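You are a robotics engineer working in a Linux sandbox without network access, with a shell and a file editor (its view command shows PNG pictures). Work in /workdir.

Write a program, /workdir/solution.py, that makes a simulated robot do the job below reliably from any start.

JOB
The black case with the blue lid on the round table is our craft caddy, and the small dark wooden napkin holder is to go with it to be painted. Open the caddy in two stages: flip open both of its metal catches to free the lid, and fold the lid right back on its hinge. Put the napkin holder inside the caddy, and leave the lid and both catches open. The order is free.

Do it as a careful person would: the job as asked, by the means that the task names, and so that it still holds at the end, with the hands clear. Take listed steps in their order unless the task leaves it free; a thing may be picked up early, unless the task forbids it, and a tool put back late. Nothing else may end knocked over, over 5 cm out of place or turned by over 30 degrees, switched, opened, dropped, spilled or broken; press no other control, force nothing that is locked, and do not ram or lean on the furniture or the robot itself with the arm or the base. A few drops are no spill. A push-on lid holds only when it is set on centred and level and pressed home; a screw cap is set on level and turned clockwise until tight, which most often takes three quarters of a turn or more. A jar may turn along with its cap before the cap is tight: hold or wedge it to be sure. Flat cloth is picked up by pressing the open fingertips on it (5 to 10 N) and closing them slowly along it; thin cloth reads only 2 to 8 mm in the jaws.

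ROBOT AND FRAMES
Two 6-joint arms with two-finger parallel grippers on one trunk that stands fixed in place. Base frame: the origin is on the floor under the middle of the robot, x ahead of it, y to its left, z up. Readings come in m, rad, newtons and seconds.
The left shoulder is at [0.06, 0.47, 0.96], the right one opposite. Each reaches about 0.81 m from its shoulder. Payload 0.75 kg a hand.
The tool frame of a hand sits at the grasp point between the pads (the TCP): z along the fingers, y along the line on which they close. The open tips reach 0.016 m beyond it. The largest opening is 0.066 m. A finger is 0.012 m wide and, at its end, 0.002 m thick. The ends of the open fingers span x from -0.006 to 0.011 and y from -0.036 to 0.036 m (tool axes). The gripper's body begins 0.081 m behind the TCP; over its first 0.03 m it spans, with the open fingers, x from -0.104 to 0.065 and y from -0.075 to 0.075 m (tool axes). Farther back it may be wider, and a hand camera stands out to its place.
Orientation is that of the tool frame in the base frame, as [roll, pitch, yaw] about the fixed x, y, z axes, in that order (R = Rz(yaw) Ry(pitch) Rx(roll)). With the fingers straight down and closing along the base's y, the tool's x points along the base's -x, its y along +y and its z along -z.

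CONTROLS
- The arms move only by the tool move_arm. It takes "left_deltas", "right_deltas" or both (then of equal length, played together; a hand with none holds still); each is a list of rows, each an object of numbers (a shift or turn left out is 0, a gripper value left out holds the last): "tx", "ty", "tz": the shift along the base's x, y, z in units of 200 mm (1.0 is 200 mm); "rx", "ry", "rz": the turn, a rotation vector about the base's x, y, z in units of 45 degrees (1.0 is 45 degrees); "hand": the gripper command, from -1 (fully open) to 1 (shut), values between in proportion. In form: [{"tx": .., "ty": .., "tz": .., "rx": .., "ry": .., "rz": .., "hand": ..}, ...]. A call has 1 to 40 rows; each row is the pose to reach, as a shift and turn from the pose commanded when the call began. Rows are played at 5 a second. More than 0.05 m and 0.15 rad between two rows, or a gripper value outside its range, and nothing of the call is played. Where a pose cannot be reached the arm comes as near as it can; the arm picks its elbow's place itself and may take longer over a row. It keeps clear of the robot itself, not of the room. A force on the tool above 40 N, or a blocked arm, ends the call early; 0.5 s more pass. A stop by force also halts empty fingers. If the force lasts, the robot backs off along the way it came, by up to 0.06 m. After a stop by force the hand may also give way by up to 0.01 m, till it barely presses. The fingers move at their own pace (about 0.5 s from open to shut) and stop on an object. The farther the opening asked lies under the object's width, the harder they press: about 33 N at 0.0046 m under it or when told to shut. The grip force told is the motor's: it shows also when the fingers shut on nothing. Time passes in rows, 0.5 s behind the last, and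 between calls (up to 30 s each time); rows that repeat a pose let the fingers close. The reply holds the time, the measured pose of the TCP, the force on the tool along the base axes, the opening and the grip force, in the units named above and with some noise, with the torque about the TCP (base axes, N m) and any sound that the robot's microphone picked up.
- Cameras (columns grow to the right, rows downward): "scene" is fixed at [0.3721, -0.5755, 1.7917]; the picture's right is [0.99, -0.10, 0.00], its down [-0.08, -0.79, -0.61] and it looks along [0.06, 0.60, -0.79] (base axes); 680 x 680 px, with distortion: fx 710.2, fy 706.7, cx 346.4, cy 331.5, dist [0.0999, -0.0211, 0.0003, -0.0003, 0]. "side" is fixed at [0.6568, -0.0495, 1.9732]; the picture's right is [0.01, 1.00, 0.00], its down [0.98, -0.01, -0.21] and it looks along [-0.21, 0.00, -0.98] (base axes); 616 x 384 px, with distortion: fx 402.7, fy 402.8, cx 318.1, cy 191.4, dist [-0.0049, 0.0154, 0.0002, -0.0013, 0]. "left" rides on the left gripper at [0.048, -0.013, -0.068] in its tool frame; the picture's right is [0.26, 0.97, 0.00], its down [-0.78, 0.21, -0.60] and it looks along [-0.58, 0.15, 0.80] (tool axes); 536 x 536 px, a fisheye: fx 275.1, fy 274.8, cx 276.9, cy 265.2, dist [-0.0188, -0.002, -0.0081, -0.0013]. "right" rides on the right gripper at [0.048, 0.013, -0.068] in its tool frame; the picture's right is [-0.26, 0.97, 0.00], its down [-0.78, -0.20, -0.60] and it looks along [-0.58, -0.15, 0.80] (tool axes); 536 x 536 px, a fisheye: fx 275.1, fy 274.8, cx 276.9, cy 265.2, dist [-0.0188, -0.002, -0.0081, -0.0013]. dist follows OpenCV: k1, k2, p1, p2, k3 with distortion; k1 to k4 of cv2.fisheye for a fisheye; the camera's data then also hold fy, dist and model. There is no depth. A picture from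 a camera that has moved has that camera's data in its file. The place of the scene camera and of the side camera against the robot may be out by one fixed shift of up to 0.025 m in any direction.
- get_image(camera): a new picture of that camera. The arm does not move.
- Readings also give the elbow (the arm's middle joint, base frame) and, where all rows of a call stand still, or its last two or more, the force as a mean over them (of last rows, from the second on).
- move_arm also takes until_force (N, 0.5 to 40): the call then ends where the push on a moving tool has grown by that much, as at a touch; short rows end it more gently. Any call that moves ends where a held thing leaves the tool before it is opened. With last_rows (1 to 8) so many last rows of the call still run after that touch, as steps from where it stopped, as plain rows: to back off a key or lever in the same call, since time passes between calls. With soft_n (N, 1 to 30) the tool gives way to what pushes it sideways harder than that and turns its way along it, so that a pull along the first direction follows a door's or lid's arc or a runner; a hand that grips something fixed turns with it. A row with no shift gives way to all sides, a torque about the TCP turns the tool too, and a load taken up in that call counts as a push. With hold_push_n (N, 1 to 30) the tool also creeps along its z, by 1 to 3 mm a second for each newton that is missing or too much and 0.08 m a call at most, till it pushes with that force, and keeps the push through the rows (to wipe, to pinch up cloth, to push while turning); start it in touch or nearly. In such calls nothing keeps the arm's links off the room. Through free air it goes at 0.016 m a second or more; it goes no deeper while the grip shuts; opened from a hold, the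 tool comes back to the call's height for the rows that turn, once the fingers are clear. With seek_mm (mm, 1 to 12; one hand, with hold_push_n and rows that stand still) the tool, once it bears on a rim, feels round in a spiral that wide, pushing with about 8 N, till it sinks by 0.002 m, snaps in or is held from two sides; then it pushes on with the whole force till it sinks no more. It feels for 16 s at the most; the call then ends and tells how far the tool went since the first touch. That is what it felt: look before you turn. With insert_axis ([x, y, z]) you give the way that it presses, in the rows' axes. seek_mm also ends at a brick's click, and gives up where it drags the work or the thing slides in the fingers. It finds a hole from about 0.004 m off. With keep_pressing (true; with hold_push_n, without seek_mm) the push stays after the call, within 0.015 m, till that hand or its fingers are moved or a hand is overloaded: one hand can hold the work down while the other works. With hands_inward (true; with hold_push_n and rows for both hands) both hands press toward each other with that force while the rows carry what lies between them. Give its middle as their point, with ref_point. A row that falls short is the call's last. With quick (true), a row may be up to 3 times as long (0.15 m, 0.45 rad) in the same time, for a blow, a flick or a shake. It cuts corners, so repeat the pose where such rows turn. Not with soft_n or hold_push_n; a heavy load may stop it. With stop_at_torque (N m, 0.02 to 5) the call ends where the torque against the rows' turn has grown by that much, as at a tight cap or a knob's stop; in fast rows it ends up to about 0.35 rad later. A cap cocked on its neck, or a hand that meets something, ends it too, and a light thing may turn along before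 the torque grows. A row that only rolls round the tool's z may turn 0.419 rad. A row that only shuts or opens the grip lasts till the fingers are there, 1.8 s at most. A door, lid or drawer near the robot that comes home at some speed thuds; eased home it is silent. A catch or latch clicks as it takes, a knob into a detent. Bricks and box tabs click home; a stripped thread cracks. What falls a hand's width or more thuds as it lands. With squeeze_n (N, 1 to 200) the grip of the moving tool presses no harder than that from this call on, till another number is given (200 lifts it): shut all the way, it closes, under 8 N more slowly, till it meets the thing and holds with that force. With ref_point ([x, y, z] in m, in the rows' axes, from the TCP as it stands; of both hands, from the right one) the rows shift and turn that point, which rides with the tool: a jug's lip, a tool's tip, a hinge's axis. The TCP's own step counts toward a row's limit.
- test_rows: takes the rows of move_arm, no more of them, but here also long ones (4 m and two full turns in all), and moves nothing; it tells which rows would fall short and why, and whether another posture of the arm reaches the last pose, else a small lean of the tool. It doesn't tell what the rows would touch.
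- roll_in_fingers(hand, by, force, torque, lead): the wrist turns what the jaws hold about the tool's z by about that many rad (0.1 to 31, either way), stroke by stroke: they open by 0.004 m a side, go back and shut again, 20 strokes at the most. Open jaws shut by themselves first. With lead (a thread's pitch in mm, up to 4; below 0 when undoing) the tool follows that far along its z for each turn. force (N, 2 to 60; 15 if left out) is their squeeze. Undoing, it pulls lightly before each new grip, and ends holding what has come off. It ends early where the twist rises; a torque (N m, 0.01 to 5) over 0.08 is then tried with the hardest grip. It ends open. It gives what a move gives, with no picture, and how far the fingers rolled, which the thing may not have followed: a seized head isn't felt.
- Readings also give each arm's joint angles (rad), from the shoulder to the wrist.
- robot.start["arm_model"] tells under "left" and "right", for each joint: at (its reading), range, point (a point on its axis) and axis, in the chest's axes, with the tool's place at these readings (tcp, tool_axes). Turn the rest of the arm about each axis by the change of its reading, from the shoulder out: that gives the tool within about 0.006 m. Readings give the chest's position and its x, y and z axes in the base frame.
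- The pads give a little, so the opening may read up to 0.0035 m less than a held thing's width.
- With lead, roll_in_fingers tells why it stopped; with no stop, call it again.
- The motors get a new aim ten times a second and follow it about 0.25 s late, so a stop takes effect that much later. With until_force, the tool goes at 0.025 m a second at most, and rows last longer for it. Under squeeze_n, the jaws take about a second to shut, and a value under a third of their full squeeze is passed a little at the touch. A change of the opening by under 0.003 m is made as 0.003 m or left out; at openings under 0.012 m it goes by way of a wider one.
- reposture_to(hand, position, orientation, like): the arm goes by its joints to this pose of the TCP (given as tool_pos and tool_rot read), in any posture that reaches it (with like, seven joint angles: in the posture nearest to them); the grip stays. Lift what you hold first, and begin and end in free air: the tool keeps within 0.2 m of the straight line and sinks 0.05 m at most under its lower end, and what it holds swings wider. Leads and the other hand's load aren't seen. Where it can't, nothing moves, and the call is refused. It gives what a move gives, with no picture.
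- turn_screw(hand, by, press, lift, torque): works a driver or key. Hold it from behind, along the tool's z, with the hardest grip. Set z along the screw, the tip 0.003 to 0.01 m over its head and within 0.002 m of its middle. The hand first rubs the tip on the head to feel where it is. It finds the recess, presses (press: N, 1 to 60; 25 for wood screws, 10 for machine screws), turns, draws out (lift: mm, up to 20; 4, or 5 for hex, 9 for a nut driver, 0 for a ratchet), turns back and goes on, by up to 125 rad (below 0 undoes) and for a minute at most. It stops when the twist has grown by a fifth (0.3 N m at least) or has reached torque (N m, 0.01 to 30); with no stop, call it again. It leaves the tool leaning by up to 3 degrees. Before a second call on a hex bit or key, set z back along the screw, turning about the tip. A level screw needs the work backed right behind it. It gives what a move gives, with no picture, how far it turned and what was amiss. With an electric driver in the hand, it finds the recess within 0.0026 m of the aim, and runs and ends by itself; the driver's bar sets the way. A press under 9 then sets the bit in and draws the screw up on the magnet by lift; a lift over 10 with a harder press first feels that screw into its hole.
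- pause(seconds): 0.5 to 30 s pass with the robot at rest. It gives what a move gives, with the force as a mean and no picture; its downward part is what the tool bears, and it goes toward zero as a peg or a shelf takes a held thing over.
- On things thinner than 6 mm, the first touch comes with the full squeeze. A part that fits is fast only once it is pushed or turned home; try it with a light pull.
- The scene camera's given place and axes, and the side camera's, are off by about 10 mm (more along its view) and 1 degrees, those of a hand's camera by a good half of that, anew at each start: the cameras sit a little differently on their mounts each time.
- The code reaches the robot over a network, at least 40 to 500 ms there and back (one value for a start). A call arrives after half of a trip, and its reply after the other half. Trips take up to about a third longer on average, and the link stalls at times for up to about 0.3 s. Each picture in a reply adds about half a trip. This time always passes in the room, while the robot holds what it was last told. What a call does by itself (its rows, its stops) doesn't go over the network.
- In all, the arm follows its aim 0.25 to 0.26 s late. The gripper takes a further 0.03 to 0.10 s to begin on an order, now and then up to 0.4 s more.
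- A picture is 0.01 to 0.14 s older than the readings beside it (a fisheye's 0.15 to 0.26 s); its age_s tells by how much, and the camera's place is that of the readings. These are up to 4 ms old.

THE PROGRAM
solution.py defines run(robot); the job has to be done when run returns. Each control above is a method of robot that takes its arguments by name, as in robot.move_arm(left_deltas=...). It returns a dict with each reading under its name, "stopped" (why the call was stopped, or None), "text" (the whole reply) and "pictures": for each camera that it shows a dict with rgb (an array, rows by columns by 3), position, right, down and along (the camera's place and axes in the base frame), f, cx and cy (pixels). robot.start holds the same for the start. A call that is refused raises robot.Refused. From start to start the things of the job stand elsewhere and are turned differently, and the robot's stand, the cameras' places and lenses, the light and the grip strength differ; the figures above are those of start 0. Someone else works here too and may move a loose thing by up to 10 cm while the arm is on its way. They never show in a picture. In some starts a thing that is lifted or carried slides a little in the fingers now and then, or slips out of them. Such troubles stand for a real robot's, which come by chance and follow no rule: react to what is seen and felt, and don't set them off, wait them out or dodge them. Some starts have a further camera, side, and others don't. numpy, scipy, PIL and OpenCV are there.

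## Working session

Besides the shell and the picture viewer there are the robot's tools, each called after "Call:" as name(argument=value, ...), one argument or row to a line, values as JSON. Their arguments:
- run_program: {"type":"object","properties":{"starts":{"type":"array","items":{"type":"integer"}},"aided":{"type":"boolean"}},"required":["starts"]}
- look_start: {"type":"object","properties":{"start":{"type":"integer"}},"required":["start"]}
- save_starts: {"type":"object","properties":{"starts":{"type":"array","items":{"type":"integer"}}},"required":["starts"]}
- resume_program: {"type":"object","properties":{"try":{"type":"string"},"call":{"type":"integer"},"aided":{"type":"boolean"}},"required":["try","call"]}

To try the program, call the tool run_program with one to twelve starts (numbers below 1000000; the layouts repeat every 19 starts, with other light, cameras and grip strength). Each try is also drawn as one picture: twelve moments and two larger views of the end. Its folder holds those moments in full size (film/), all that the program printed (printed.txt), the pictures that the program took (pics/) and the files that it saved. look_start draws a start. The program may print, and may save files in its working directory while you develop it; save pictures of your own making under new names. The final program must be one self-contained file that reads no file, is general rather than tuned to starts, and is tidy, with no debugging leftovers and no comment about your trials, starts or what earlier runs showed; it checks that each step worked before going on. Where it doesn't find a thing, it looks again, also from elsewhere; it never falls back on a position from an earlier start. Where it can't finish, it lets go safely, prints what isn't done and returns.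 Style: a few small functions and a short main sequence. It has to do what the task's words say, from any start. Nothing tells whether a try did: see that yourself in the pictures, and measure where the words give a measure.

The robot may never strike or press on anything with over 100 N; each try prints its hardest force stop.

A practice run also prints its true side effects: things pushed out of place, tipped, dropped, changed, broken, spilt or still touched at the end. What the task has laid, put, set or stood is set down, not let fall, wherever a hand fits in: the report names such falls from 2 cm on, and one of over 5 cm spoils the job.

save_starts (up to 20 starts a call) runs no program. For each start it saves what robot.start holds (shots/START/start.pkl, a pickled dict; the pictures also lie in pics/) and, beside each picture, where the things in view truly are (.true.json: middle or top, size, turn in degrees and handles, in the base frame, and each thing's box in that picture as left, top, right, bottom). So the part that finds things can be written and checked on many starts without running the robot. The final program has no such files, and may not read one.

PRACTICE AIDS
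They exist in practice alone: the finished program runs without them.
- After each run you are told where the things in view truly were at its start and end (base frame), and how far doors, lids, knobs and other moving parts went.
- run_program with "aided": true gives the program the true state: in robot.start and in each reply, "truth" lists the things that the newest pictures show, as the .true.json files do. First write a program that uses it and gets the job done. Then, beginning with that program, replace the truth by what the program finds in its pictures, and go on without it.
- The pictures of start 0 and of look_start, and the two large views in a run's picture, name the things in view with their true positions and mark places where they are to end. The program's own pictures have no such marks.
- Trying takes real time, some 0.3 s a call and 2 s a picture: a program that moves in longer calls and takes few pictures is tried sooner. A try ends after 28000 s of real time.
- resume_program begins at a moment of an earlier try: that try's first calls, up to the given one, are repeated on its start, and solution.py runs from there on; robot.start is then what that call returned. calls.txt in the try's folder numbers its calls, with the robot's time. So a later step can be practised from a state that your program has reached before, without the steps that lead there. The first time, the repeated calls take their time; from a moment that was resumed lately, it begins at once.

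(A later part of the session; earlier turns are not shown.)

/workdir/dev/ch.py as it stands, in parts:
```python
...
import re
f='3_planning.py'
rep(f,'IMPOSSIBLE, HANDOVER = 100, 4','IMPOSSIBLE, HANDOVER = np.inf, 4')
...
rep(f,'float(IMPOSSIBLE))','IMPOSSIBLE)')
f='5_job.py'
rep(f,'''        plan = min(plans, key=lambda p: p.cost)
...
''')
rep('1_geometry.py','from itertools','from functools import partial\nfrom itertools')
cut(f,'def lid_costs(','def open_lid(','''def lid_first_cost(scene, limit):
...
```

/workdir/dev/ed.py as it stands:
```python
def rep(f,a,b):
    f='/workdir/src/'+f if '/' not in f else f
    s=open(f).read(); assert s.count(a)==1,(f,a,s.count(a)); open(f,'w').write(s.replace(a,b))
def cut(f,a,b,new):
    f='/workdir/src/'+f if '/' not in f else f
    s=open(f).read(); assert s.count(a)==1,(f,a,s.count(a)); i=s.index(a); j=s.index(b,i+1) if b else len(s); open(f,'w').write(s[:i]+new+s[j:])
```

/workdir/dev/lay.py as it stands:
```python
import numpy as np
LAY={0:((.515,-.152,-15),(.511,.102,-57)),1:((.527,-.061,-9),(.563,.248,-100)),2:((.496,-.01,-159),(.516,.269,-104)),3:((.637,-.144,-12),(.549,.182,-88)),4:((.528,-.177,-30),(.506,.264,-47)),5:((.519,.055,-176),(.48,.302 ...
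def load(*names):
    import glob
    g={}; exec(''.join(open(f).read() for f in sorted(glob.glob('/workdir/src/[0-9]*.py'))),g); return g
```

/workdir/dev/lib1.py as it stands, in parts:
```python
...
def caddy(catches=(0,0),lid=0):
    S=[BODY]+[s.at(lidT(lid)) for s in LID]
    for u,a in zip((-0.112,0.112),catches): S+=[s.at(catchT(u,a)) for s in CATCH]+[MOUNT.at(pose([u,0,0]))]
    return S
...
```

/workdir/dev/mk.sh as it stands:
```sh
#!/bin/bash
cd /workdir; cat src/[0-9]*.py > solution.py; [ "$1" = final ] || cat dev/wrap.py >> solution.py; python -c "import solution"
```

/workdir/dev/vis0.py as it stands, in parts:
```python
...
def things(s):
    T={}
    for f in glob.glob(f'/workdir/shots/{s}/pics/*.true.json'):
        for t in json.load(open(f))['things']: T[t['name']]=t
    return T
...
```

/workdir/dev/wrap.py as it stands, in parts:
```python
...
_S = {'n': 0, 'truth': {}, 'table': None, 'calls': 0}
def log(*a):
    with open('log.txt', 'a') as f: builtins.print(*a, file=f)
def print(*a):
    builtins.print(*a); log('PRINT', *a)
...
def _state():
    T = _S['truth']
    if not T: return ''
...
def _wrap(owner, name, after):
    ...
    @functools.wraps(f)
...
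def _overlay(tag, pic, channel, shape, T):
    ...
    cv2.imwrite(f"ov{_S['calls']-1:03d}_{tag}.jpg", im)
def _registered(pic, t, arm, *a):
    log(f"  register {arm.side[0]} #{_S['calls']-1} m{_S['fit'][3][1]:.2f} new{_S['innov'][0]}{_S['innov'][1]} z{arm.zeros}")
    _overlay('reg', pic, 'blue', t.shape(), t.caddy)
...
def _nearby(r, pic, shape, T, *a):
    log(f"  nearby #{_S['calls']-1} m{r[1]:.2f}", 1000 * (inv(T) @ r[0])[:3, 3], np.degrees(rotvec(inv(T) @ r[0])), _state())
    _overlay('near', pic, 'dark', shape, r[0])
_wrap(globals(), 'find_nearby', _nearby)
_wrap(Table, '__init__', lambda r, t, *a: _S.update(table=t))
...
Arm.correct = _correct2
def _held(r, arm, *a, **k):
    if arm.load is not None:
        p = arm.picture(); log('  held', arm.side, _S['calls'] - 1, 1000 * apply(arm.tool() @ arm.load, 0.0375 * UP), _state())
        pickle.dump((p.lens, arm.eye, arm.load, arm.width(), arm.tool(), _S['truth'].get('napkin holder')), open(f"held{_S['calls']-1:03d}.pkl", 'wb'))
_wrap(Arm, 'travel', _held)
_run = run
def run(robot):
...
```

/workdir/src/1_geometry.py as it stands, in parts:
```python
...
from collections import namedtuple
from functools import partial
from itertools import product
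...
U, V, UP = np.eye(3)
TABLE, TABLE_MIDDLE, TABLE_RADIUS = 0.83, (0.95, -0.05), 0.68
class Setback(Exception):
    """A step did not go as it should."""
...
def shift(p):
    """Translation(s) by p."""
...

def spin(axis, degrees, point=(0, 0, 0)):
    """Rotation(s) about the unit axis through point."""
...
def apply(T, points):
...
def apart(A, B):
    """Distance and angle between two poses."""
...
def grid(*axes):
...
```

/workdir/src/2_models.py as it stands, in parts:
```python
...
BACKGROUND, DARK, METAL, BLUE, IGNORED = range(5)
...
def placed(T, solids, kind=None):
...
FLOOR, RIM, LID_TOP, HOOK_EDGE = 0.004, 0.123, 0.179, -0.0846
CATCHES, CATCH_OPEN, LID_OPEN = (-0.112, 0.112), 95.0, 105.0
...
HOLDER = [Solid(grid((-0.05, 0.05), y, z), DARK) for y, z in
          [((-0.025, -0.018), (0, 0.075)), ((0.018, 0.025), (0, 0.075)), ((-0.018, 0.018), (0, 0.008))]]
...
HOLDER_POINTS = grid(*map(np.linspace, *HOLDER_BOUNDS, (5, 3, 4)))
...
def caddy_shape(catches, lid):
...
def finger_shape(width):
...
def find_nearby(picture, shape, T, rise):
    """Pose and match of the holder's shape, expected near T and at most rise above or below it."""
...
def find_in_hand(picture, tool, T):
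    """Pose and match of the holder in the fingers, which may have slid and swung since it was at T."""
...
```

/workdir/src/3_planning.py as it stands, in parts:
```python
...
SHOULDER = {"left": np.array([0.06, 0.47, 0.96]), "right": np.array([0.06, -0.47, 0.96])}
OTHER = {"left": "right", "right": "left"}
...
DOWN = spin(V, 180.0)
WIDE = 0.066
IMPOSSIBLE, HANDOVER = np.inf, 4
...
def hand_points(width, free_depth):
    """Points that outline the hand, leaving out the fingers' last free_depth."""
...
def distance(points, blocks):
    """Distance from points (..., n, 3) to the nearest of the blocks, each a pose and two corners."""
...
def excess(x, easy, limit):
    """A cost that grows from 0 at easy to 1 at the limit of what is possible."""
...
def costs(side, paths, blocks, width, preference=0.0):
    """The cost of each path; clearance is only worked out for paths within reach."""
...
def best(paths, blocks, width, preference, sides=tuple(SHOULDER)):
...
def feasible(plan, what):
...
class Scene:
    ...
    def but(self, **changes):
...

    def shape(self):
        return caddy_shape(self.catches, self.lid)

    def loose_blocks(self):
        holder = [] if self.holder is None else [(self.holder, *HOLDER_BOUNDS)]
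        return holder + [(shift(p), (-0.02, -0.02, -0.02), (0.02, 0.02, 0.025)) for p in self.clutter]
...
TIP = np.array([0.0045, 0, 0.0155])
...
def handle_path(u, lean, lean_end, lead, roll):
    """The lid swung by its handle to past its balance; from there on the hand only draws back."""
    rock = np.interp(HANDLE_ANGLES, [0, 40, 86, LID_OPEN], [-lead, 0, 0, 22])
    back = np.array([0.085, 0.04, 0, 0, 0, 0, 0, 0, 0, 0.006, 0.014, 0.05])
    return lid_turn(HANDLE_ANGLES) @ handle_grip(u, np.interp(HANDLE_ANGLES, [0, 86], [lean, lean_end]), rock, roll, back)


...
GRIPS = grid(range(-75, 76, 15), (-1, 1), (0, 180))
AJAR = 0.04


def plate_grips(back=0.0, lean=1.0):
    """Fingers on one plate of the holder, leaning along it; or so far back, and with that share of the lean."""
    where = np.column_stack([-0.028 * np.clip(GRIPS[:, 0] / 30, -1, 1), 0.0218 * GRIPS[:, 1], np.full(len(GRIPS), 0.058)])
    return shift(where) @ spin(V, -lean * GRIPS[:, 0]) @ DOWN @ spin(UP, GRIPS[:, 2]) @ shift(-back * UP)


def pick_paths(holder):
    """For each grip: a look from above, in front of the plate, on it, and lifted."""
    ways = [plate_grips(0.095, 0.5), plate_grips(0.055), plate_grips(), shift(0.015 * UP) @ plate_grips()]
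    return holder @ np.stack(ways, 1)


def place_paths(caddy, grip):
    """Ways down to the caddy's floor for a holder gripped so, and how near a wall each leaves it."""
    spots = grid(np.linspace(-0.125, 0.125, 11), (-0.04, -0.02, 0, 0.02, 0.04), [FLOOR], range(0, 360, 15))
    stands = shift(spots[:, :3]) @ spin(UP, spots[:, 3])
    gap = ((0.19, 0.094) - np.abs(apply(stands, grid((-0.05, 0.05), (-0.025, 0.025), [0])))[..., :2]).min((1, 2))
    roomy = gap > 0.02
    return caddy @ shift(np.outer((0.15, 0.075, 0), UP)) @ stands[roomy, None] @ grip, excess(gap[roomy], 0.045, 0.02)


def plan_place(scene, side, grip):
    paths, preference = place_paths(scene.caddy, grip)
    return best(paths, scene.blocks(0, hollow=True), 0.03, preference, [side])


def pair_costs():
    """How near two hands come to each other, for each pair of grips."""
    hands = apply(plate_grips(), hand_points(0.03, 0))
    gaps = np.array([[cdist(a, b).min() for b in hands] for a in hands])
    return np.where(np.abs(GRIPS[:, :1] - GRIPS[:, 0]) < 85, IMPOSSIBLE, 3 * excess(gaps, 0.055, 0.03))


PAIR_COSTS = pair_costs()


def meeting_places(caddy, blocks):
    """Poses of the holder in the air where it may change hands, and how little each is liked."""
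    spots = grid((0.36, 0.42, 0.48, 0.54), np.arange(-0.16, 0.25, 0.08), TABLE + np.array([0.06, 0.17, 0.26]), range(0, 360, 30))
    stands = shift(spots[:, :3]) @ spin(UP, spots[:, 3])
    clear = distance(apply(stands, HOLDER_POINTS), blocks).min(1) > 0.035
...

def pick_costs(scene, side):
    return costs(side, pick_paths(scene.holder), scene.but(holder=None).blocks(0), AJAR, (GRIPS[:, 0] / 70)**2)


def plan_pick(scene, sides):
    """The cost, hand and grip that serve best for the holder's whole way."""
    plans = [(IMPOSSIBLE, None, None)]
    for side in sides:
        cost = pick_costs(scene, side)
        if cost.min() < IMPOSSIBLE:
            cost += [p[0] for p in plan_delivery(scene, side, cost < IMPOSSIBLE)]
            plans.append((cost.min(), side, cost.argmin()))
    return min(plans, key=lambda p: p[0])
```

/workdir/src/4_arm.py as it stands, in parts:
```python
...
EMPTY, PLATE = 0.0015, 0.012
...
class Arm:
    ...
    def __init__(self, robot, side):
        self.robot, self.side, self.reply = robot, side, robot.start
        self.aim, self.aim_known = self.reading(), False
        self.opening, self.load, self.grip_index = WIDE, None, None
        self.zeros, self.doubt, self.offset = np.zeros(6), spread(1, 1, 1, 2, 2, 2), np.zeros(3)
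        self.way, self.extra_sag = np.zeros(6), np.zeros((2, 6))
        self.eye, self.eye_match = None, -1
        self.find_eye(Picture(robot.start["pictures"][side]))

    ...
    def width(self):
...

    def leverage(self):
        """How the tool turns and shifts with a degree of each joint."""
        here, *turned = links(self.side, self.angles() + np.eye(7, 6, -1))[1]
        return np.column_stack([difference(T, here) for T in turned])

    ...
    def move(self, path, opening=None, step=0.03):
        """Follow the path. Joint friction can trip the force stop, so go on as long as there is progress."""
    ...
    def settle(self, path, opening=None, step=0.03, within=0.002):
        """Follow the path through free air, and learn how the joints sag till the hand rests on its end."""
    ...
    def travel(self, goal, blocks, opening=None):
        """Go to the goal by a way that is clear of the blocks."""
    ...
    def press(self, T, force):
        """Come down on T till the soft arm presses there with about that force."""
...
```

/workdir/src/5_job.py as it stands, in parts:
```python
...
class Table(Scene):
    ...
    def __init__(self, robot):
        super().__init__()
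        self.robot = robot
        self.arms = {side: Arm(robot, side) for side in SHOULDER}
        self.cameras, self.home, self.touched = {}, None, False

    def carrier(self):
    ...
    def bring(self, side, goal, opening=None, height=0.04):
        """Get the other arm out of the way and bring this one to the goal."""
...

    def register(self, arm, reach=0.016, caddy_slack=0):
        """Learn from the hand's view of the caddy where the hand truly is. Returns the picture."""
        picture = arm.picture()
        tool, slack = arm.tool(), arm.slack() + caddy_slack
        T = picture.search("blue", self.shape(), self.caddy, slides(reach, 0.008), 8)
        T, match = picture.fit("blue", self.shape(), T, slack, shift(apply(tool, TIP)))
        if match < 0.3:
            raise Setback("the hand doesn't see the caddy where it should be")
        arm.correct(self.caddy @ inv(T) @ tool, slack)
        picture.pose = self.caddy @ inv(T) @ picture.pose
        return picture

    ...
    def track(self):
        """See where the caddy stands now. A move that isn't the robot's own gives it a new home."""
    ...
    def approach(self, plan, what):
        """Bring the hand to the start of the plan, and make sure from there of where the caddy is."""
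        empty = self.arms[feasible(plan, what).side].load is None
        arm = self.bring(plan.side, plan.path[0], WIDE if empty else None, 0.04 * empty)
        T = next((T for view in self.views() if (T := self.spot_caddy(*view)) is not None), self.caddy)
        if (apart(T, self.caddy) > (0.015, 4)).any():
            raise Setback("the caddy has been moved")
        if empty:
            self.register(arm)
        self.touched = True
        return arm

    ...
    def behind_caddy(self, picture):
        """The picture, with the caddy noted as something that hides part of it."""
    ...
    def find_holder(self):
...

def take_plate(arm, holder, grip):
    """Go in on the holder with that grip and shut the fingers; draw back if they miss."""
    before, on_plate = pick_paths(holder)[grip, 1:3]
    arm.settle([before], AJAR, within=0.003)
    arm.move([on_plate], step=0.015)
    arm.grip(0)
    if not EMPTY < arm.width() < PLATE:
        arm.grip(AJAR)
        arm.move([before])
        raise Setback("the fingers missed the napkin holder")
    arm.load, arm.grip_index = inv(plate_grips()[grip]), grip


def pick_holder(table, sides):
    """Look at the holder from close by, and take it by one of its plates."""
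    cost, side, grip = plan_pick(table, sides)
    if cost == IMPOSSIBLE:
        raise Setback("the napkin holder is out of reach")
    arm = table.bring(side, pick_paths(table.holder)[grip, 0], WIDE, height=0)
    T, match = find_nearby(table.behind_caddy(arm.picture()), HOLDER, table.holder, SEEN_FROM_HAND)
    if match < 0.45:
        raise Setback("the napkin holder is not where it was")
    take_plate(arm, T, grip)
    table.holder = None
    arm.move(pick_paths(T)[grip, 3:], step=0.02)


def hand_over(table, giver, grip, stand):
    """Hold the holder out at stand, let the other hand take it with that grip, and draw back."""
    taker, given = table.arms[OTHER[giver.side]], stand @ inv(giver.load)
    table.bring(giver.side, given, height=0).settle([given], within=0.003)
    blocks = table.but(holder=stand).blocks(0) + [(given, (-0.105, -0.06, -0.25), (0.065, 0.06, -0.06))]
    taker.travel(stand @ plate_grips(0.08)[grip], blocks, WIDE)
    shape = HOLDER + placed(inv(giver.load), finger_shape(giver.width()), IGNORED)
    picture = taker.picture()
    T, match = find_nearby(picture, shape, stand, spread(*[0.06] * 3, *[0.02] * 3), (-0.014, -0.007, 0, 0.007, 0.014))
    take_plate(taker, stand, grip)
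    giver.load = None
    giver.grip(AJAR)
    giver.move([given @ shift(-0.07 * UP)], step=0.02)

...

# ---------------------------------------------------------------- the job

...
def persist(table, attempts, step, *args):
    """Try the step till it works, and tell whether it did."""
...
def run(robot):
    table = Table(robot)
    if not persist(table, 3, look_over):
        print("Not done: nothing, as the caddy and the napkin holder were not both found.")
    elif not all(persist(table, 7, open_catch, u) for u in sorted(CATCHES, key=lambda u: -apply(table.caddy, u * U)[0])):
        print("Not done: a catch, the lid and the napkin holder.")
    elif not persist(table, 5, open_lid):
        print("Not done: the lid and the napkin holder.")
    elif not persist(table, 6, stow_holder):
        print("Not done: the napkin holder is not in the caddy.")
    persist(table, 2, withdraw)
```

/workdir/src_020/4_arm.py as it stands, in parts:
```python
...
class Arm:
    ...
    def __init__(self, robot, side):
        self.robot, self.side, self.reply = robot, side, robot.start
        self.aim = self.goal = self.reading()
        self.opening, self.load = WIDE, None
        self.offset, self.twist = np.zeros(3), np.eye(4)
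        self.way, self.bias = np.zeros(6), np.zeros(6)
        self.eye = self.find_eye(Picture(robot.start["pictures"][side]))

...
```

View /tmp/m.png

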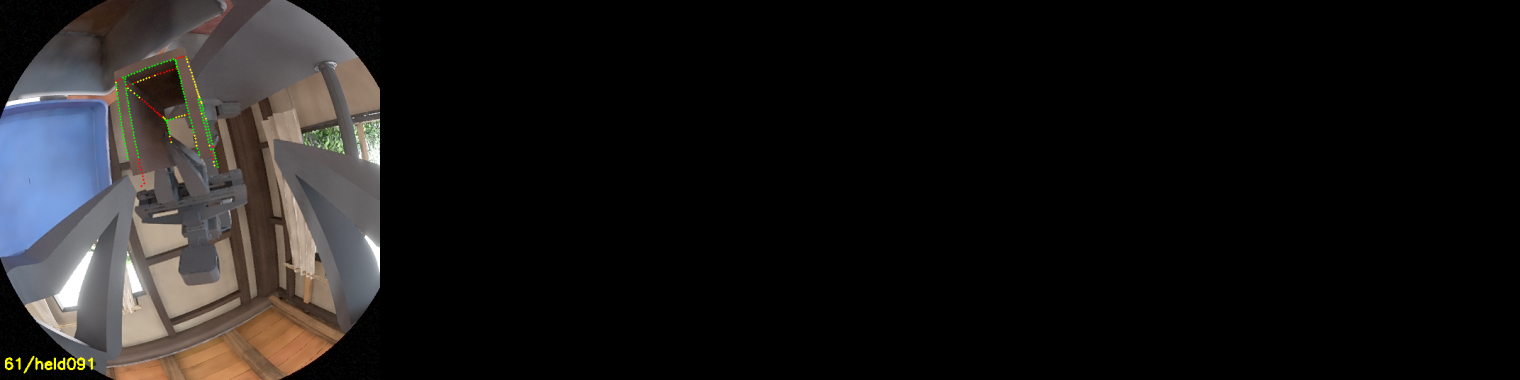

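```bash
cd /workdir/dev && rm -rf ../src_027 && cp -r ../src ../src_027 && ./py - <<'E'
from ed import *
# ---- planning
rep('3_planning.py','''    def shape(self):
        return caddy_shape(self.catches, self.lid)
''','''    def shape(self):
        """The caddy as it should look. A half open lid stands at no exact angle, so it only counts as hiding things."""
        body, *rest = caddy_shape(self.catches, self.lid)
        return [body] + placed(np.eye(4), rest, None if self.lid in (0, LID_OPEN) else IGNORED)
''')
rep('3_planning.py',"[-lead, 0, 0, 22])","[-lead, -0.75 * lead, -0.75 * lead, 22 - 0.75 * lead])")
cut('3_planning.py','def plate_grips(','def pick_costs','''def plate_grips(back=0.0, lean=1.0):
    """Fingers on one plate of the holder, leaning along it; or so far back, and with that share of the lean."""
    where = np.column_stack([-0.02 * np.clip(GRIPS[:, 0] / 30, -1, 1), 0.0215 * GRIPS[:, 1], np.full(len(GRIPS), 0.038)])
    return shift(where) @ spin(V, -lean * GRIPS[:, 0]) @ DOWN @ spin(UP, GRIPS[:, 2]) @ shift(-back * UP - TIP)


def pick_paths(holder):
    """For each grip: a look from above, in front of the plate, on it, and lifted."""
    ways = [plate_grips(0.105, 0.5), plate_grips(0.065), plate_grips(), shift(0.025 * UP) @ plate_grips()]
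    return holder @ np.stack(ways, 1)


def plan_place(scene, side, grip, pivots=(0,)):
    """The way down to the caddy's floor for a holder gripped so. The floor may turn it in the fingers by one of the pivots."""
    spots = grid(np.linspace(-0.125, 0.125, 11), (-0.04, -0.02, 0, 0.02, 0.04), [FLOOR], range(0, 360, 15))
    stands, ahead, plans = shift(spots[:, :3]) @ spin(UP, spots[:, 3]), np.copysign(1, grip[0, 2]), []
    for pivot in pivots:
        outline = grid((-0.05, 0.05 + 0.0013 * pivot), (-0.025, 0.025), [0]) * ahead
        gap = ((0.19, 0.094) - np.abs(apply(stands, outline))[..., :2]).min((1, 2))
        paths = (scene.caddy @ shift(np.outer((0.15 + 0.001 * pivot, 0.075, 0), UP)) @ stands[gap > 0.02, None]
                 @ spin(V, ahead * pivot, apply(grip, TIP)) @ grip)
        plans.append(best(paths, scene.blocks(0, hollow=True), 0.03, excess(gap[gap > 0.02], 0.045, 0.02) + pivot / 8, [side]))
    return min(plans, key=lambda p: p.cost)


def free_places(scene, ys, heights, near):
    """Clear upright poses of the holder on or over the table, and how little each is liked."""
    spots = grid((0.36, 0.42, 0.48, 0.54), ys, TABLE + np.array(heights), range(0, 360, 30))
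    stands = shift(spots[:, :3]) @ spin(UP, spots[:, 3])
    dislike = (excess(distance(apply(stands, HOLDER_POINTS), scene.blocks(-1)).min(1), 0.06, 0.035)
               + 2 * excess(TABLE_RADIUS - norm(spots[:, :2] - TABLE_MIDDLE, axis=1), 0.16, 0.06)
               + 4 * (spots[:, 2] - TABLE) + (norm(spots[:, :2] - near[:2, 3], axis=1) / 0.2)**2)
    return stands[dislike < IMPOSSIBLE], dislike[dislike < IMPOSSIBLE]


def plan_put_back(scene, side, grip, near):
    stands, dislike = free_places(scene, np.arange(-0.48, 0.41, 0.04), [0], near)
    return best(shift(np.outer((0.07, 0.05, 0), UP)) @ stands[:, None] @ grip, scene.blocks(0), 0.03, dislike, [side])


def pair_costs(grips):
    """How near two hands come to each other, for each of the grips of one and each of the other's."""
    hand, takes = hand_points(0.03, 0), plate_grips()
    gaps = np.array([[cdist(a, b).min() for b in apply(takes, hand)] for a in apply(grips, hand)])
    return np.where(grips[:, :3, 2] @ takes[:, :3, 2].T > 0.2, IMPOSSIBLE, 4 * excess(gaps, 0.055, 0.024))


def meeting_costs(side, stands, blocks, grips):
    """The cost of each grip at each meeting place."""
    return np.array([costs(side, stands[:, None] @ grip @ shift([-0.08 * UP, 0 * UP]), blocks, AJAR) for grip in grips])


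def plan_delivery(scene, side, grips, pivots=(0,)):
    """For each of that hand's grips: the cost of getting the holder into the open caddy,
    and the other hand's grip and the meeting place if it has to change hands."""
    scene = scene.but(lid=LID_OPEN, holder=None)
    plans = [(plan_place(scene, side, grip, pivots).cost, None, None) for grip in grips]
    if min(p[0] for p in plans) < HANDOVER:
        return plans
    pairs = pair_costs(grips)
    for j in np.flatnonzero(pairs.min(0) < IMPOSSIBLE):
        pairs[:, j] += plan_place(scene, OTHER[side], plate_grips()[j]).cost
    takes = np.flatnonzero(pairs.min(0) < IMPOSSIBLE)
    if len(takes):
        stands, dislike = free_places(scene, np.arange(-0.16, 0.25, 0.08), (0.07, 0.17, 0.26), scene.caddy)
        take = meeting_costs(OTHER[side], stands, scene.blocks(0), plate_grips()[takes])
        for i, give in enumerate(meeting_costs(side, stands, scene.blocks(0), grips)):
            total = HANDOVER + dislike + give + take + pairs[i, takes, None]
            j, k = np.unravel_index(total.argmin(), total.shape)
            plans[i] = min(plans[i], (total[j, k], takes[j], stands[k]), key=lambda p: p[0])
    return plans


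''')
rep('3_planning.py',"            cost += [p[0] for p in plan_delivery(scene, side, cost < IMPOSSIBLE)]","            cost[cost < IMPOSSIBLE] += [p[0] for p in plan_delivery(scene, side, plate_grips()[cost < IMPOSSIBLE])]")
# ---- arm
rep('4_arm.py',"        self.opening, self.load, self.grip_index = WIDE, None, None","        self.opening, self.load = WIDE, None")
rep('4_arm.py','''    def leverage(self):''','''    def look_at_load(self):
        """See how the holder lies in the fingers, and tell whether that is as it was thought."""
        picture, tool, thought = self.picture(), self.tool(), self.load
        picture.cover = picture.cover[:-len(HOLDER)]
        T, match = find_in_hand(picture, tool, tool @ self.load)
        if match > 0.5:
            self.load = inv(tool) @ T
        return (apart(thought, self.load) < (0.008, 6)).all()

    def check_load(self):
        if not self.look_at_load():
            raise Setback("the napkin holder has slid in the fingers")

    def leverage(self):''')
# ---- job
rep('5_job.py','def register(self, arm, reach=0.016, caddy_slack=0):','def register(self, arm, reach=0.016, caddy_slack=0, least=0.3):')
rep('5_job.py','        if match < 0.3:\n','        if match < least:\n')
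rep('5_job.py','''        if empty:
            self.register(arm)
        self.touched = True
''','''        if not empty:
            arm.check_load()
        if self.lid == 0:
            self.register(arm)
        else:
            with suppress(Setback):
                self.register(arm, 0.024, least=0.55)
        self.touched = True
''')
rep('1_geometry.py','from functools import partial','from contextlib import suppress\nfrom functools import partial')
cut('5_job.py','def take_plate(','# ---------------------------------------------------------------- the job','''def take_plate(arm, holder, grip):
    """Go in on the holder with that grip and shut the fingers; draw back if they miss."""
    before, halfway, on_plate = (holder @ plate_grips(back)[grip] for back in (0.06, 0.016, 0))
    arm.settle([before], AJAR, within=0.003)
    arm.move([halfway], step=0.015)
    arm.move([on_plate], 0.022, step=0.006)
    arm.grip(0)
    if not EMPTY < arm.width() < PLATE:
        arm.grip(0.026)
        arm.move([before])
        raise Setback("the fingers missed the napkin holder")
    arm.load = inv(plate_grips()[grip])


def pick_holder(table, sides):
    """Look at the holder from close by, and take it by one of its plates."""
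    cost, side, grip = plan_pick(table, sides)
    if cost == IMPOSSIBLE:
        raise Setback("the napkin holder is out of reach")
    arm = table.bring(side, pick_paths(table.holder)[grip, 0], WIDE, height=0)
    T, match = find_nearby(table.behind_caddy(arm.picture()), HOLDER, table.holder, 0.015)
    if match < 0.5:
        raise Setback("the napkin holder is not where it was")
    take_plate(arm, T, grip)
    table.holder, table.holder_home = None, table.holder
    arm.move(pick_paths(T)[grip, 3:], step=0.02)


def hand_over(table, giver, grip, stand):
    """Hold the holder out at stand, let the other hand look at it and take it with that grip, and draw back."""
    taker, given = table.arms[OTHER[giver.side]], stand @ inv(giver.load)
    table.bring(giver.side, given, height=0).check_load()
    blocks = table.but(holder=stand).blocks(0) + [(given, (-0.105, -0.06, -0.25), (0.065, 0.06, -0.06))]
    outside = stand @ plate_grips(0.1)[grip]
    taker.travel(outside, blocks, WIDE)
    shape = HOLDER + placed(inv(giver.load), finger_shape(giver.width()), IGNORED)
    T, match = find_nearby(taker.picture(), shape, giver.tool() @ giver.load, 0.024)
    if match < 0.65:
        giver.check_load()
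    take_plate(taker, T if match > 0.45 else stand, grip)
    giver.load = None
    giver.grip(0.026)
    giver.move([given @ shift(-0.08 * UP)], step=0.02)
    taker.look_at_load()


def landing(tool, load, ground):
    """Poses near tool that bring the holder's lower end down on the ground, and then the other."""
    holder = tool @ load
    ends = apply(holder, [-0.05 * U, 0.05 * U])
    tilt = np.degrees(np.arcsin(holder[2, 0]))
    arc = apply(spin(holder[:3, 1], np.linspace(0, tilt, 4), apply(tool, TIP)), ends[[ends[:, 2].argmin()]])[:, 0]
    return shift([*arc[-1, :2], ground] - arc) @ tool


def set_down(arm, path, ground, leeway):
    """Lower the holder along the path till it stands on the ground, at most leeway too high; let go and draw back."""
    try:
        arm.settle([path[0], shift(0.035 * UP) @ landing(path[2], arm.load, ground)[0]], step=0.02, within=0.004)
        for _ in range(3):
            arc = landing(path[2], arm.load, ground)
            arm.move(arc, step=0.01)
            arm.press(arc[-1], 5)
            arm.look_at_load()
            if apply(arm.tool() @ arm.load, [-0.05 * U, 0.05 * U])[:, 2].max() < ground + leeway:
                break
        else:
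            raise Setback("the napkin holder doesn't get down to the ground")
        arm.move([shift(-0.002 * UP) @ arm.tool()])
        arm.load = None
        arm.grip(0.015, 0.026)
    finally:
        arm.move([shift(0.05 * UP) @ arm.tool(), path[0]], step=0.02)


def put_back(table, attempt):
    """Stand the holder on the table again if a hand has it."""
    if arm := table.carrier():
        plan = feasible(plan_put_back(table, arm.side, inv(arm.load), table.holder_home), "a free place on the table")
        stand = plan.path[2] @ arm.load
        set_down(table.bring(arm.side, plan.path[0], height=0), plan.path, TABLE, 0.015 + 0.005 * attempt)
        table.holder = stand


def stow_holder(table, attempt):
    table.track()
    if table.carrier() is None:
        table.find_holder()
        pick_holder(table, SHOULDER)
    arm = table.carrier()
    arm.look_at_load()
    [(cost, grip, stand)] = plan_delivery(table, arm.side, inv(arm.load)[None], PIVOTS)
    if cost == IMPOSSIBLE:
        put_back(table, attempt)
        raise Setback("the napkin holder has to be gripped anew")
    if grip is not None:
        hand_over(table, arm, grip, stand)
    arm = table.carrier()
    plan = plan_place(table, arm.side, inv(arm.load), PIVOTS)
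    set_down(table.approach(plan, "the inside of the caddy"), plan.path, TABLE + FLOOR, 0.013 + 0.003 * attempt)


''')
rep('3_planning.py','AJAR = 0.04\n','PIVOTS = (0, 12, 24, 36, 48)\nAJAR = 0.04\n')
rep('5_job.py','self.cameras, self.home, self.touched = {}, None, False','self.cameras, self.touched = {}, False\n        self.home = self.holder_home = None')
rep('5_job.py','''    elif not persist(table, 6, stow_holder):
        print("Not done: the napkin holder is not in the caddy.")
''','''    elif not persist(table, 8, stow_holder):
        print("Not done: the napkin holder is not in the caddy.")
    persist(table, 4, put_back)
''')
W='/workdir/dev/wrap.py'
rep(W,"    _overlay('near', pic, 'dark', shape, r[0])\n","    _overlay('near', pic, 'tint', shape, r[0])\n    pickle.dump((pic.lens, pic.pose, [(s.points, s.kind) for s in pic.cover], [(s.points, s.kind) for s in shape], T, a, _S['truth'].get('napkin holder')), open(f\"near{_S['calls']-1:03d}.pkl\", 'wb'))\n")
cut(W,'def _held(','_run = run','''def _held(r, pic, tool, T):
    log(f"  held #{_S['calls']-1} m{r[1]:.2f} tilt {np.degrees(np.arccos(min(1, r[0][2,2]))):.0f} tip", (1000*apply(inv(r[0])@tool,TIP)).round().astype(int), 'was', (1000*apply(inv(T)@tool,TIP)).round().astype(int), f'turn {apart(T, r[0])[1]:.0f}', (1000 * apply(r[0], 0.0375 * UP)).round().astype(int), _state().split('nap')[-1])
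    _overlay('held', pic, 'tint', HOLDER, r[0])
    pickle.dump((pic.lens, pic.pose, [(s.points, s.kind) for s in pic.cover], tool, T, _S['truth'].get('napkin holder')), open(f"held{_S['calls']-1:03d}.pkl", 'wb'))
_wrap(globals(), 'find_in_hand', _held)
''')
rep(W,"def _registered(pic, t, arm, *a):","def _registered(pic, t, arm, *a, **k):")
E
cat p5.py; ./mk.sh
```

```text
# offline: which slides would be chosen
from lay import *; G=load(); globals().update(G); import sys,time
from multiprocessing import Pool
P=lambda t:shift([t[0],t[1],TABLE])@spin(UP,float(t[2]))
REEL={0:(.5,-.522),1:(.6,-.3),2:(.5,-.378),3:(.63,-.44),4:(.457,-.4),5:(.464,-.4),6:(.55,-.484),7:(.59,-.58),8:(.55,-.471),9:(.546,-.5),10:(.468,-.3),11:(.5,-.469),12:(.461,-.4),13:(.5,-.325),14:(.5,-.369),15:(.5,-.564),16:(.5,-.415),17:(.5,-.429),18:(.5,-.429)}
class Fake(Scene):
    def free_sides(self): return list(SHOULDER)
def one(s):
    t=Fake(); t.caddy=t.home=P(LAY[s][0]); t.holder=P(LAY[s][1]); t.clutter=[np.array([*REEL[s],.85])]; o=[f'{s:2}']; t0=time.time()
    def slide(t,target): o.append(f'slide{(1000*(target-t.home)[:2,3]).round().astype(int)}t{np.degrees(rotvec(target@inv(t.home))[2]):.0f}c{crowding(t,target):.1f}s{plan_slide(t,target).cost:.1f}'); t.caddy=target
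    G['slide_caddy']=slide
    for u in sorted(CATCHES,key=lambda u:-apply(t.caddy,u*U)[0]):
        make_reachable(t,partial(catch_cost,u),t.caddy,np.arange(0.025,0.16,0.025),[0])
        o.append('/'.join(f'{p.cost:.1f}{p.side[0]}' for p in (plan_release(t,u),plan_fold(t,u)))); t.catches[u]=CATCH_OPEN
    make_reachable(t,lid_cost,t.home,[0.026],[0,-14,14])
    l=lid_first_cost(t,np.inf); e=holder_first_cost(t,l)[0]; p,f=plan_lid(t,SHOULDER); o.append(f'late{l:.1f} early{e:.1f} {f.__name__[9:]}{p.cost:.1f}{p.side[0]}')
    t.lid=LID_OPEN if l<=e else 0.0; c,sd,g=plan_pick(t,SHOULDER); o.append(f'pick{c:.1f}{sd} {time.time()-t0:.0f}s')
    return ' '.join(o)
print('\n'.join(Pool(2).map(one,[int(a) for a in sys.argv[1:]] or LAY,1)))
```

```bash
cd /workdir/dev && time ./py p5.py
```

```text
 0 2.1r/0.6r 0.2r/0.2r late3.1 earlyinf fingertips0.6r pick10.3left 4s
 1 slide[-70 -26]t-0c0.2s1.5 1.8r/0.5r 0.2r/0.2r slide[-26   0]t-0c0.0s1.2 late2.3 earlyinf fingertips1.1r pick4.9left 27s
 2 slide[-38  32]t0c0.7s1.0 3.4l/0.6l 1.9r/0.2l slide[-20  17]t0c0.1s1.0 late1.8 earlyinf handle0.9r pick3.6left 22s
 3 slide[-141  -51]t0c0.0s2.1 1.2r/0.5r 0.1r/0.2r slide[-20 -17]t0c0.0s1.4 late4.0 early5.6 fingertips1.6r pick9.9left 34s
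 4 1.5r/0.4r 0.5r/0.2r late3.3 earlyinf fingertips1.0r pick9.0left 5s
 5 slide[-70  26]t-0c0.2s1.2 2.0l/0.6l 0.2l/0.2l slide[0 0]t-14c0.0s0.9 late1.4 earlyinf fingertips1.2l pick1.0left 23s
 6 slide[-94 -34]t0c0.0s4.1 1.4r/0.3r 0.7r/0.2r slide[-20 -17]t0c0.0s2.7 late5.2 early6.2 fingertips2.2r pick11.9left 51s
 7 slide[-117  -43]t0c0.0s0.3 1.6r/1.6r 0.0r/0.2r slide[0 0]t0c0.0s0.3 late3.3 earlyinf handle0.7r pick10.6left 35s
 8 slide[-141  -51]t0c0.7s1.9 1.9r/0.6r 0.0r/0.2r slide[-24  -9]t0c0.6s1.2 late3.9 earlyinf fingertips1.6r pick9.5left 26s
 9 slide[-38 -32]t-0c1.6s0.2 1.0r/5.1r 0.0r/0.8r slide[0 0]t-0c0.3s0.1 late2.4 earlyinf handle0.2r pick9.1left 35s
10 slide[-117  -43]t0c0.4s1.5 1.8r/0.6r 0.1r/0.2r slide[-24  -9]t0c0.0s1.1 late3.5 earlyinf fingertips1.1r pick9.6left 30s
11 slide[-50 -87]t-0c0.0s0.4 2.6r/1.0r 0.0r/0.2r slide[0 0]t-14c0.0s0.4 late2.9 earlyinf handle0.7r pick8.8left 41s
12 1.4l/0.3l 0.7r/0.3r late2.0 earlyinf fingertips1.2r pick3.2left 2s
13 slide[-94 -34]t0c0.1s1.0 2.6r/0.2r 1.5l/0.5r slide[-26   0]t14c0.0s0.9 late2.4 earlyinf handle2.3l pick0.2left 23s
14 slide[ -63 -108]t0c0.9s1.9 4.3r/1.0r 0.3r/0.2r slide[-13 -23]t-14c0.4s1.9 late1.7 earlyinf handle0.5l pick4.8left 24s
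15 2.9r/0.3r 5.4r/1.0r late6.2 early6.8 fingertips2.8r pick13.5left 8s
16 slide[-50 -87]t-0c0.8s0.3 1.2r/4.4r 0.0r/0.6r slide[0 0]t-0c0.1s0.3 late2.5 earlyinf handle0.3r pick9.0left 32s
17 slide[-141   51]t0c1.1s4.9 2.1l/0.6l 0.2l/0.2l slide[-5 26]t-14c0.2s2.1 late4.4 early7.2 fingertips3.7l pick2.9left 34s
18 slide[-115  -96]t-0c0.7s1.0 3.1r/1.5r 0.0r/0.2r slide[-26   0]t-14c0.2s0.9 late3.4 earlyinf handle1.2r pick8.9left 30s
real	4m12.839s
user	8m0.571s
sys	0m3.123s
```

Call:
run_program(
  starts=[36,56,60,57,61,62,63,64],
  aided=true,
)

```text
start 36: the program ran to its end; ended at 474 s after 220 calls; force stops 0; side effects: napkin holder on the floor; picture: runs/028_start36/film.png
truly, at the start (base frame, m): left catch of the tool box middle [0.684, 0.144, 0.987], turned to -0.0 degrees (shut 0.0, open 95.0); right catch of the tool box middle [0.462, 0.111, 0.987], turned to -0.0 degrees (shut 0.0, open 95.0); tool box lid middle [0.589, 0.018, 0.997], turned to -0.0 degrees (shut 0.0, open 105.0); napkin holder middle [0.491, 0.253, 0.867], turned 178.0 degrees; tool box middle [0.589, 0.017, 0.891], turned -172.0 degrees; blue reel of thread middle [0.5, -0.429, 0.85], turned 90.0 degrees; table window left curtain middle [0.603, 0.716, 1.288], slid to 0.0 (shut 0.0, open 0.2)
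truly, at the end (base frame, m): left catch of the tool box middle [0.591, 0.198, 0.93], turned to 95.0 degrees (shut 0.0, open 95.0); right catch of the tool box middle [0.386, 0.108, 0.931], turned to 93.8 degrees (shut 0.0, open 95.0); tool box lid middle [0.625, -0.158, 1.047], turned to 105.0 degrees (shut 0.0, open 105.0); napkin holder middle [0.314, 0.61, 0.025], turned 5.0 degrees; tool box middle [0.555, 0.002, 0.891], turned -156.0 degrees; table window left curtain middle [0.603, 0.716, 1.288], slid to 0.0 (shut 0.0, open 0.2)
truly, parts that move: left catch of the tool box turns from 0 (shut) to 95 (open) degrees: -0 at the start, -0 to 95 on the way, 95 at the end; right catch of the tool box turns from 0 (shut) to 95 (open) degrees: -0 at the start, -0 to 95 on the way, 93.8 at the end; tool box lid turns from 0 (shut) to 105 (open) degrees: -0 at the start, -0 to 105 on the way, 105 at the end; table window left curtain slides from 0 (shut) to 200 (open) mm: 0 at the start, 0 to 0 on the way, 0 at the end
Setback: a catch isn't right open.
Setback: the napkin holder slipped out of the fingers.
Setback: the napkin holder is not to be seen.
Setback: the napkin holder is not to be seen.
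Setback: the napkin holder is not to be seen.
Setback: the napkin holder is not to be seen.
Setback: the napkin holder is not to be seen.
Setback: the napkin holder is not to be seen.
Setback: the napkin holder is not to be seen.
Not done: the napkin holder is not in the caddy.

start 56: the program ran to its end; ended at 327 s after 151 calls; force stops 0; side effects: none; picture: runs/028_start56/film.png
truly, at the start (base frame, m): left catch of the tool box middle [0.621, 0.055, 0.987], turned to -0.0 degrees (shut 0.0, open 95.0); right catch of the tool box middle [0.454, -0.095, 0.987], turned to -0.0 degrees (shut 0.0, open 95.0); tool box lid middle [0.611, -0.102, 0.997], turned to -0.0 degrees (shut 0.0, open 105.0); napkin holder middle [0.475, 0.3, 0.867], turned 103.0 degrees; tool box middle [0.612, -0.103, 0.891], turned -138.0 degrees; blue reel of thread middle [0.5, -0.429, 0.85], turned 90.0 degrees
truly, at the end (base frame, m): left catch of the tool box middle [0.602, 0.1, 0.93], turned to 95.0 degrees (shut 0.0, open 95.0); right catch of the tool box middle [0.409, -0.014, 0.93], turned to 95.0 degrees (shut 0.0, open 95.0); tool box lid middle [0.678, -0.249, 1.047], turned to 105.0 degrees (shut 0.0, open 105.0); napkin holder middle [0.633, -0.06, 0.871], turned 15.0 degrees; tool box middle [0.589, -0.099, 0.891], turned -149.0 degrees
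truly, parts that move: left catch of the tool box turns from 0 (shut) to 95 (open) degrees: -0 at the start, -0 to 95 on the way, 95 at the end; right catch of the tool box turns from 0 (shut) to 95 (open) degrees: -0 at the start, -0 to 95 on the way, 95 at the end; tool box lid turns from 0 (shut) to 105 (open) degrees: -0 at the start, -0 to 105 on the way, 105 at the end
Setback: a catch stays shut.

start 60: the program ran to its end; ended at 309 s after 144 calls; force stops 0; side effects: none; picture: runs/028_start60/film.png
truly, at the start (base frame, m): left catch of the tool box middle [0.504, -0.229, 0.987], turned to -0.0 degrees (shut 0.0, open 95.0); right catch of the tool box middle [0.723, -0.277, 0.987], turned to -0.0 degrees (shut 0.0, open 95.0); tool box lid middle [0.637, -0.145, 0.997], turned to -0.0 degrees (shut 0.0, open 105.0); napkin holder middle [0.549, 0.182, 0.867], turned -88.0 degrees; tool box middle [0.637, -0.144, 0.891], turned -12.0 degrees
truly, at the end (base frame, m): left catch of the tool box middle [0.467, -0.294, 0.93], turned to 95.0 degrees (shut 0.0, open 95.0); right catch of the tool box middle [0.686, -0.343, 0.93], turned to 95.0 degrees (shut 0.0, open 95.0); tool box lid middle [0.651, 0.012, 1.047], turned to 105.0 degrees (shut 0.0, open 105.0); napkin holder middle [0.67, -0.166, 0.871], turned -178.0 degrees; tool box middle [0.613, -0.158, 0.891], turned -13.0 degrees
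truly, parts that move: left catch of the tool box turns from 0 (shut) to 95 (open) degrees: -0 at the start, -0 to 95 on the way, 95 at the end; right catch of the tool box turns from 0 (shut) to 95 (open) degrees: -0 at the start, -0 to 95 on the way, 95 at the end; tool box lid turns from 0 (shut) to 105 (open) degrees: -0 at the start, -0 to 105 on the way, 105 at the end
Setback: the napkin holder has slid in the fingers.
Setback: the napkin holder has slid in the fingers.

start 57: the program ran to its end; ended at 253 s after 116 calls; force stops 0; side effects: none; picture: runs/028_start57/film.png
truly, at the start (base frame, m): left catch of the tool box middle [0.378, -0.231, 0.987], turned to -0.0 degrees (shut 0.0, open 95.0); right catch of the tool box middle [0.594, -0.289, 0.987], turned to -0.0 degrees (shut 0.0, open 95.0); tool box lid middle [0.515, -0.153, 0.997], turned to -0.0 degrees (shut 0.0, open 105.0); napkin holder middle [0.511, 0.102, 0.867], turned -57.0 degrees; tool box middle [0.515, -0.152, 0.891], turned -15.0 degrees; blue reel of thread middle [0.5, -0.522, 0.85], turned 90.0 degrees
truly, at the end (base frame, m): left catch of the tool box middle [0.372, -0.27, 0.93], turned to 95.0 degrees (shut 0.0, open 95.0); right catch of the tool box middle [0.588, -0.33, 0.93], turned to 95.0 degrees (shut 0.0, open 95.0); tool box lid middle [0.571, 0.027, 1.047], turned to 105.0 degrees (shut 0.0, open 105.0); napkin holder middle [0.58, -0.179, 0.871], turned 165.0 degrees; tool box middle [0.524, -0.142, 0.891], turned -15.0 degrees
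truly, parts that move: left catch of the tool box turns from 0 (shut) to 95 (open) degrees: -0 at the start, -0 to 95 on the way, 95 at the end; right catch of the tool box turns from 0 (shut) to 95 (open) degrees: -0 at the start, -0 to 95 on the way, 95 at the end; tool box lid turns from 0 (shut) to 105 (open) degrees: -0 at the start, -0 to 105 on the way, 105 at the end

start 61: the program ran to its end; ended at 215 s after 110 calls; force stops 0; side effects: none; picture: runs/028_start61/film.png
truly, at the start (base frame, m): left catch of the tool box middle [0.375, -0.217, 0.987], turned to -0.0 degrees (shut 0.0, open 95.0); right catch of the tool box middle [0.568, -0.33, 0.987], turned to -0.0 degrees (shut 0.0, open 95.0); tool box lid middle [0.527, -0.178, 0.997], turned to -0.0 degrees (shut 0.0, open 105.0); napkin holder middle [0.506, 0.264, 0.867], turned -47.0 degrees; tool box middle [0.528, -0.177, 0.891], turned -30.0 degrees; blue reel of thread middle [0.457, -0.4, 0.85], turned 90.0 degrees
truly, at the end (base frame, m): left catch of the tool box middle [0.36, -0.251, 0.93], turned to 95.0 degrees (shut 0.0, open 95.0); right catch of the tool box middle [0.552, -0.367, 0.93], turned to 95.0 degrees (shut 0.0, open 95.0); tool box lid middle [0.632, -0.019, 1.047], turned to 105.0 degrees (shut 0.0, open 105.0); napkin holder middle [0.603, -0.202, 0.871], turned 164.0 degrees; tool box middle [0.541, -0.168, 0.891], turned -31.0 degrees
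truly, parts that move: left catch of the tool box turns from 0 (shut) to 95 (open) degrees: -0 at the start, -0 to 95 on the way, 95 at the end; right catch of the tool box turns from 0 (shut) to 95 (open) degrees: -0 at the start, -0 to 95 on the way, 95 at the end; tool box lid turns from 0 (shut) to 105 (open) degrees: -0 at the start, -0 to 105 on the way, 105 at the end

start 62: the program ran to its end; ended at 273 s after 133 calls; force stops 0; side effects: none; picture: runs/028_start62/film.png
truly, at the start (base frame, m): left catch of the tool box middle [0.622, 0.175, 0.987], turned to -0.0 degrees (shut 0.0, open 95.0); right catch of the tool box middle [0.399, 0.158, 0.987], turned to -0.0 degrees (shut 0.0, open 95.0); tool box lid middle [0.519, 0.056, 0.997], turned to -0.0 degrees (shut 0.0, open 105.0); napkin holder middle [0.48, 0.302, 0.867], turned 37.0 degrees; tool box middle [0.519, 0.055, 0.891], turned -176.0 degrees; blue reel of thread middle [0.464, -0.4, 0.85], turned 90.0 degrees
truly, at the end (base frame, m): left catch of the tool box middle [0.64, 0.212, 0.93], turned to 95.0 degrees (shut 0.0, open 95.0); right catch of the tool box middle [0.417, 0.225, 0.93], turned to 95.0 degrees (shut 0.0, open 95.0); tool box lid middle [0.508, -0.12, 1.047], turned to 105.0 degrees (shut 0.0, open 105.0); napkin holder middle [0.461, 0.069, 0.871], turned 176.0 degrees; tool box middle [0.519, 0.054, 0.891], turned 177.0 degrees
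truly, parts that move: left catch of the tool box turns from 0 (shut) to 95 (open) degrees: -0 at the start, -0 to 95 on the way, 95 at the end; right catch of the tool box turns from 0 (shut) to 95 (open) degrees: -0 at the start, -0 to 95 on the way, 95 at the end; tool box lid turns from 0 (shut) to 105 (open) degrees: -0 at the start, -0 to 105 on the way, 105 at the end
Setback: the lid is out of reach.

start 63: the program ran to its end; ended at 304 s after 138 calls; force stops 0; side effects: none; picture: runs/028_start63/film.png
truly, at the start (base frame, m): left catch of the tool box middle [0.491, -0.206, 0.987], turned to -0.0 degrees (shut 0.0, open 95.0); right catch of the tool box middle [0.66, -0.353, 0.987], turned to -0.0 degrees (shut 0.0, open 95.0); tool box lid middle [0.648, -0.196, 0.997], turned to -0.0 degrees (shut 0.0, open 105.0); napkin holder middle [0.544, 0.286, 0.867], turned 60.0 degrees; tool box middle [0.649, -0.195, 0.891], turned -41.0 degrees; blue reel of thread middle [0.55, -0.484, 0.85], turned 90.0 degrees
truly, at the end (base frame, m): left catch of the tool box middle [0.436, -0.254, 0.93], turned to 95.0 degrees (shut 0.0, open 95.0); right catch of the tool box middle [0.609, -0.396, 0.93], turned to 95.0 degrees (shut 0.0, open 95.0); tool box lid middle [0.738, -0.063, 1.047], turned to 105.0 degrees (shut 0.0, open 105.0); napkin holder middle [0.668, -0.231, 0.871], turned 155.0 degrees; tool box middle [0.627, -0.198, 0.891], turned -39.0 degrees
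truly, parts that move: left catch of the tool box turns from 0 (shut) to 95 (open) degrees: -0 at the start, -0 to 95 on the way, 95 at the end; right catch of the tool box turns from 0 (shut) to 95 (open) degrees: -0 at the start, -0 to 95 on the way, 95 at the end; tool box lid turns from 0 (shut) to 105 (open) degrees: -0 at the start, -0 to 105 on the way, 105 at the end
Setback: the napkin holder has slid in the fingers.

start 64: the program ran to its end; ended at 308 s after 139 calls; force stops 0; side effects: none; picture: runs/028_start64/film.png
truly, at the start (base frame, m): left catch of the tool box middle [0.711, -0.17, 0.987], turned to -0.0 degrees (shut 0.0, open 95.0); right catch of the tool box middle [0.49, -0.208, 0.987], turned to -0.0 degrees (shut 0.0, open 95.0); tool box lid middle [0.619, -0.298, 0.997], turned to -0.0 degrees (shut 0.0, open 105.0); napkin holder middle [0.569, 0.132, 0.867], turned -155.0 degrees; tool box middle [0.619, -0.299, 0.891], turned -170.0 degrees; table window left curtain middle [0.603, 0.616, 1.288], slid to 0.0 (shut 0.0, open 0.2)
truly, at the end (base frame, m): left catch of the tool box middle [0.698, -0.121, 0.93], turned to 95.0 degrees (shut 0.0, open 95.0); right catch of the tool box middle [0.477, -0.158, 0.93], turned to 95.0 degrees (shut 0.0, open 95.0); tool box lid middle [0.645, -0.474, 1.047], turned to 105.0 degrees (shut 0.0, open 105.0); napkin holder middle [0.668, -0.292, 0.871], turned -5.0 degrees; tool box middle [0.615, -0.302, 0.891], turned -170.0 degrees; table window left curtain middle [0.603, 0.616, 1.288], slid to 0.0 (shut 0.0, open 0.2)
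truly, parts that move: left catch of the tool box turns from 0 (shut) to 95 (open) degrees: -0 at the start, -0 to 95 on the way, 95 at the end; right catch of the tool box turns from 0 (shut) to 95 (open) degrees: -0 at the start, -0 to 95 on the way, 95 at the end; tool box lid turns from 0 (shut) to 105 (open) degrees: -0 at the start, -0 to 105 on the way, 105 at the end; table window left curtain slides from 0 (shut) to 200 (open) mm: 0 at the start, 0 to 0 on the way, 0 at the end
```

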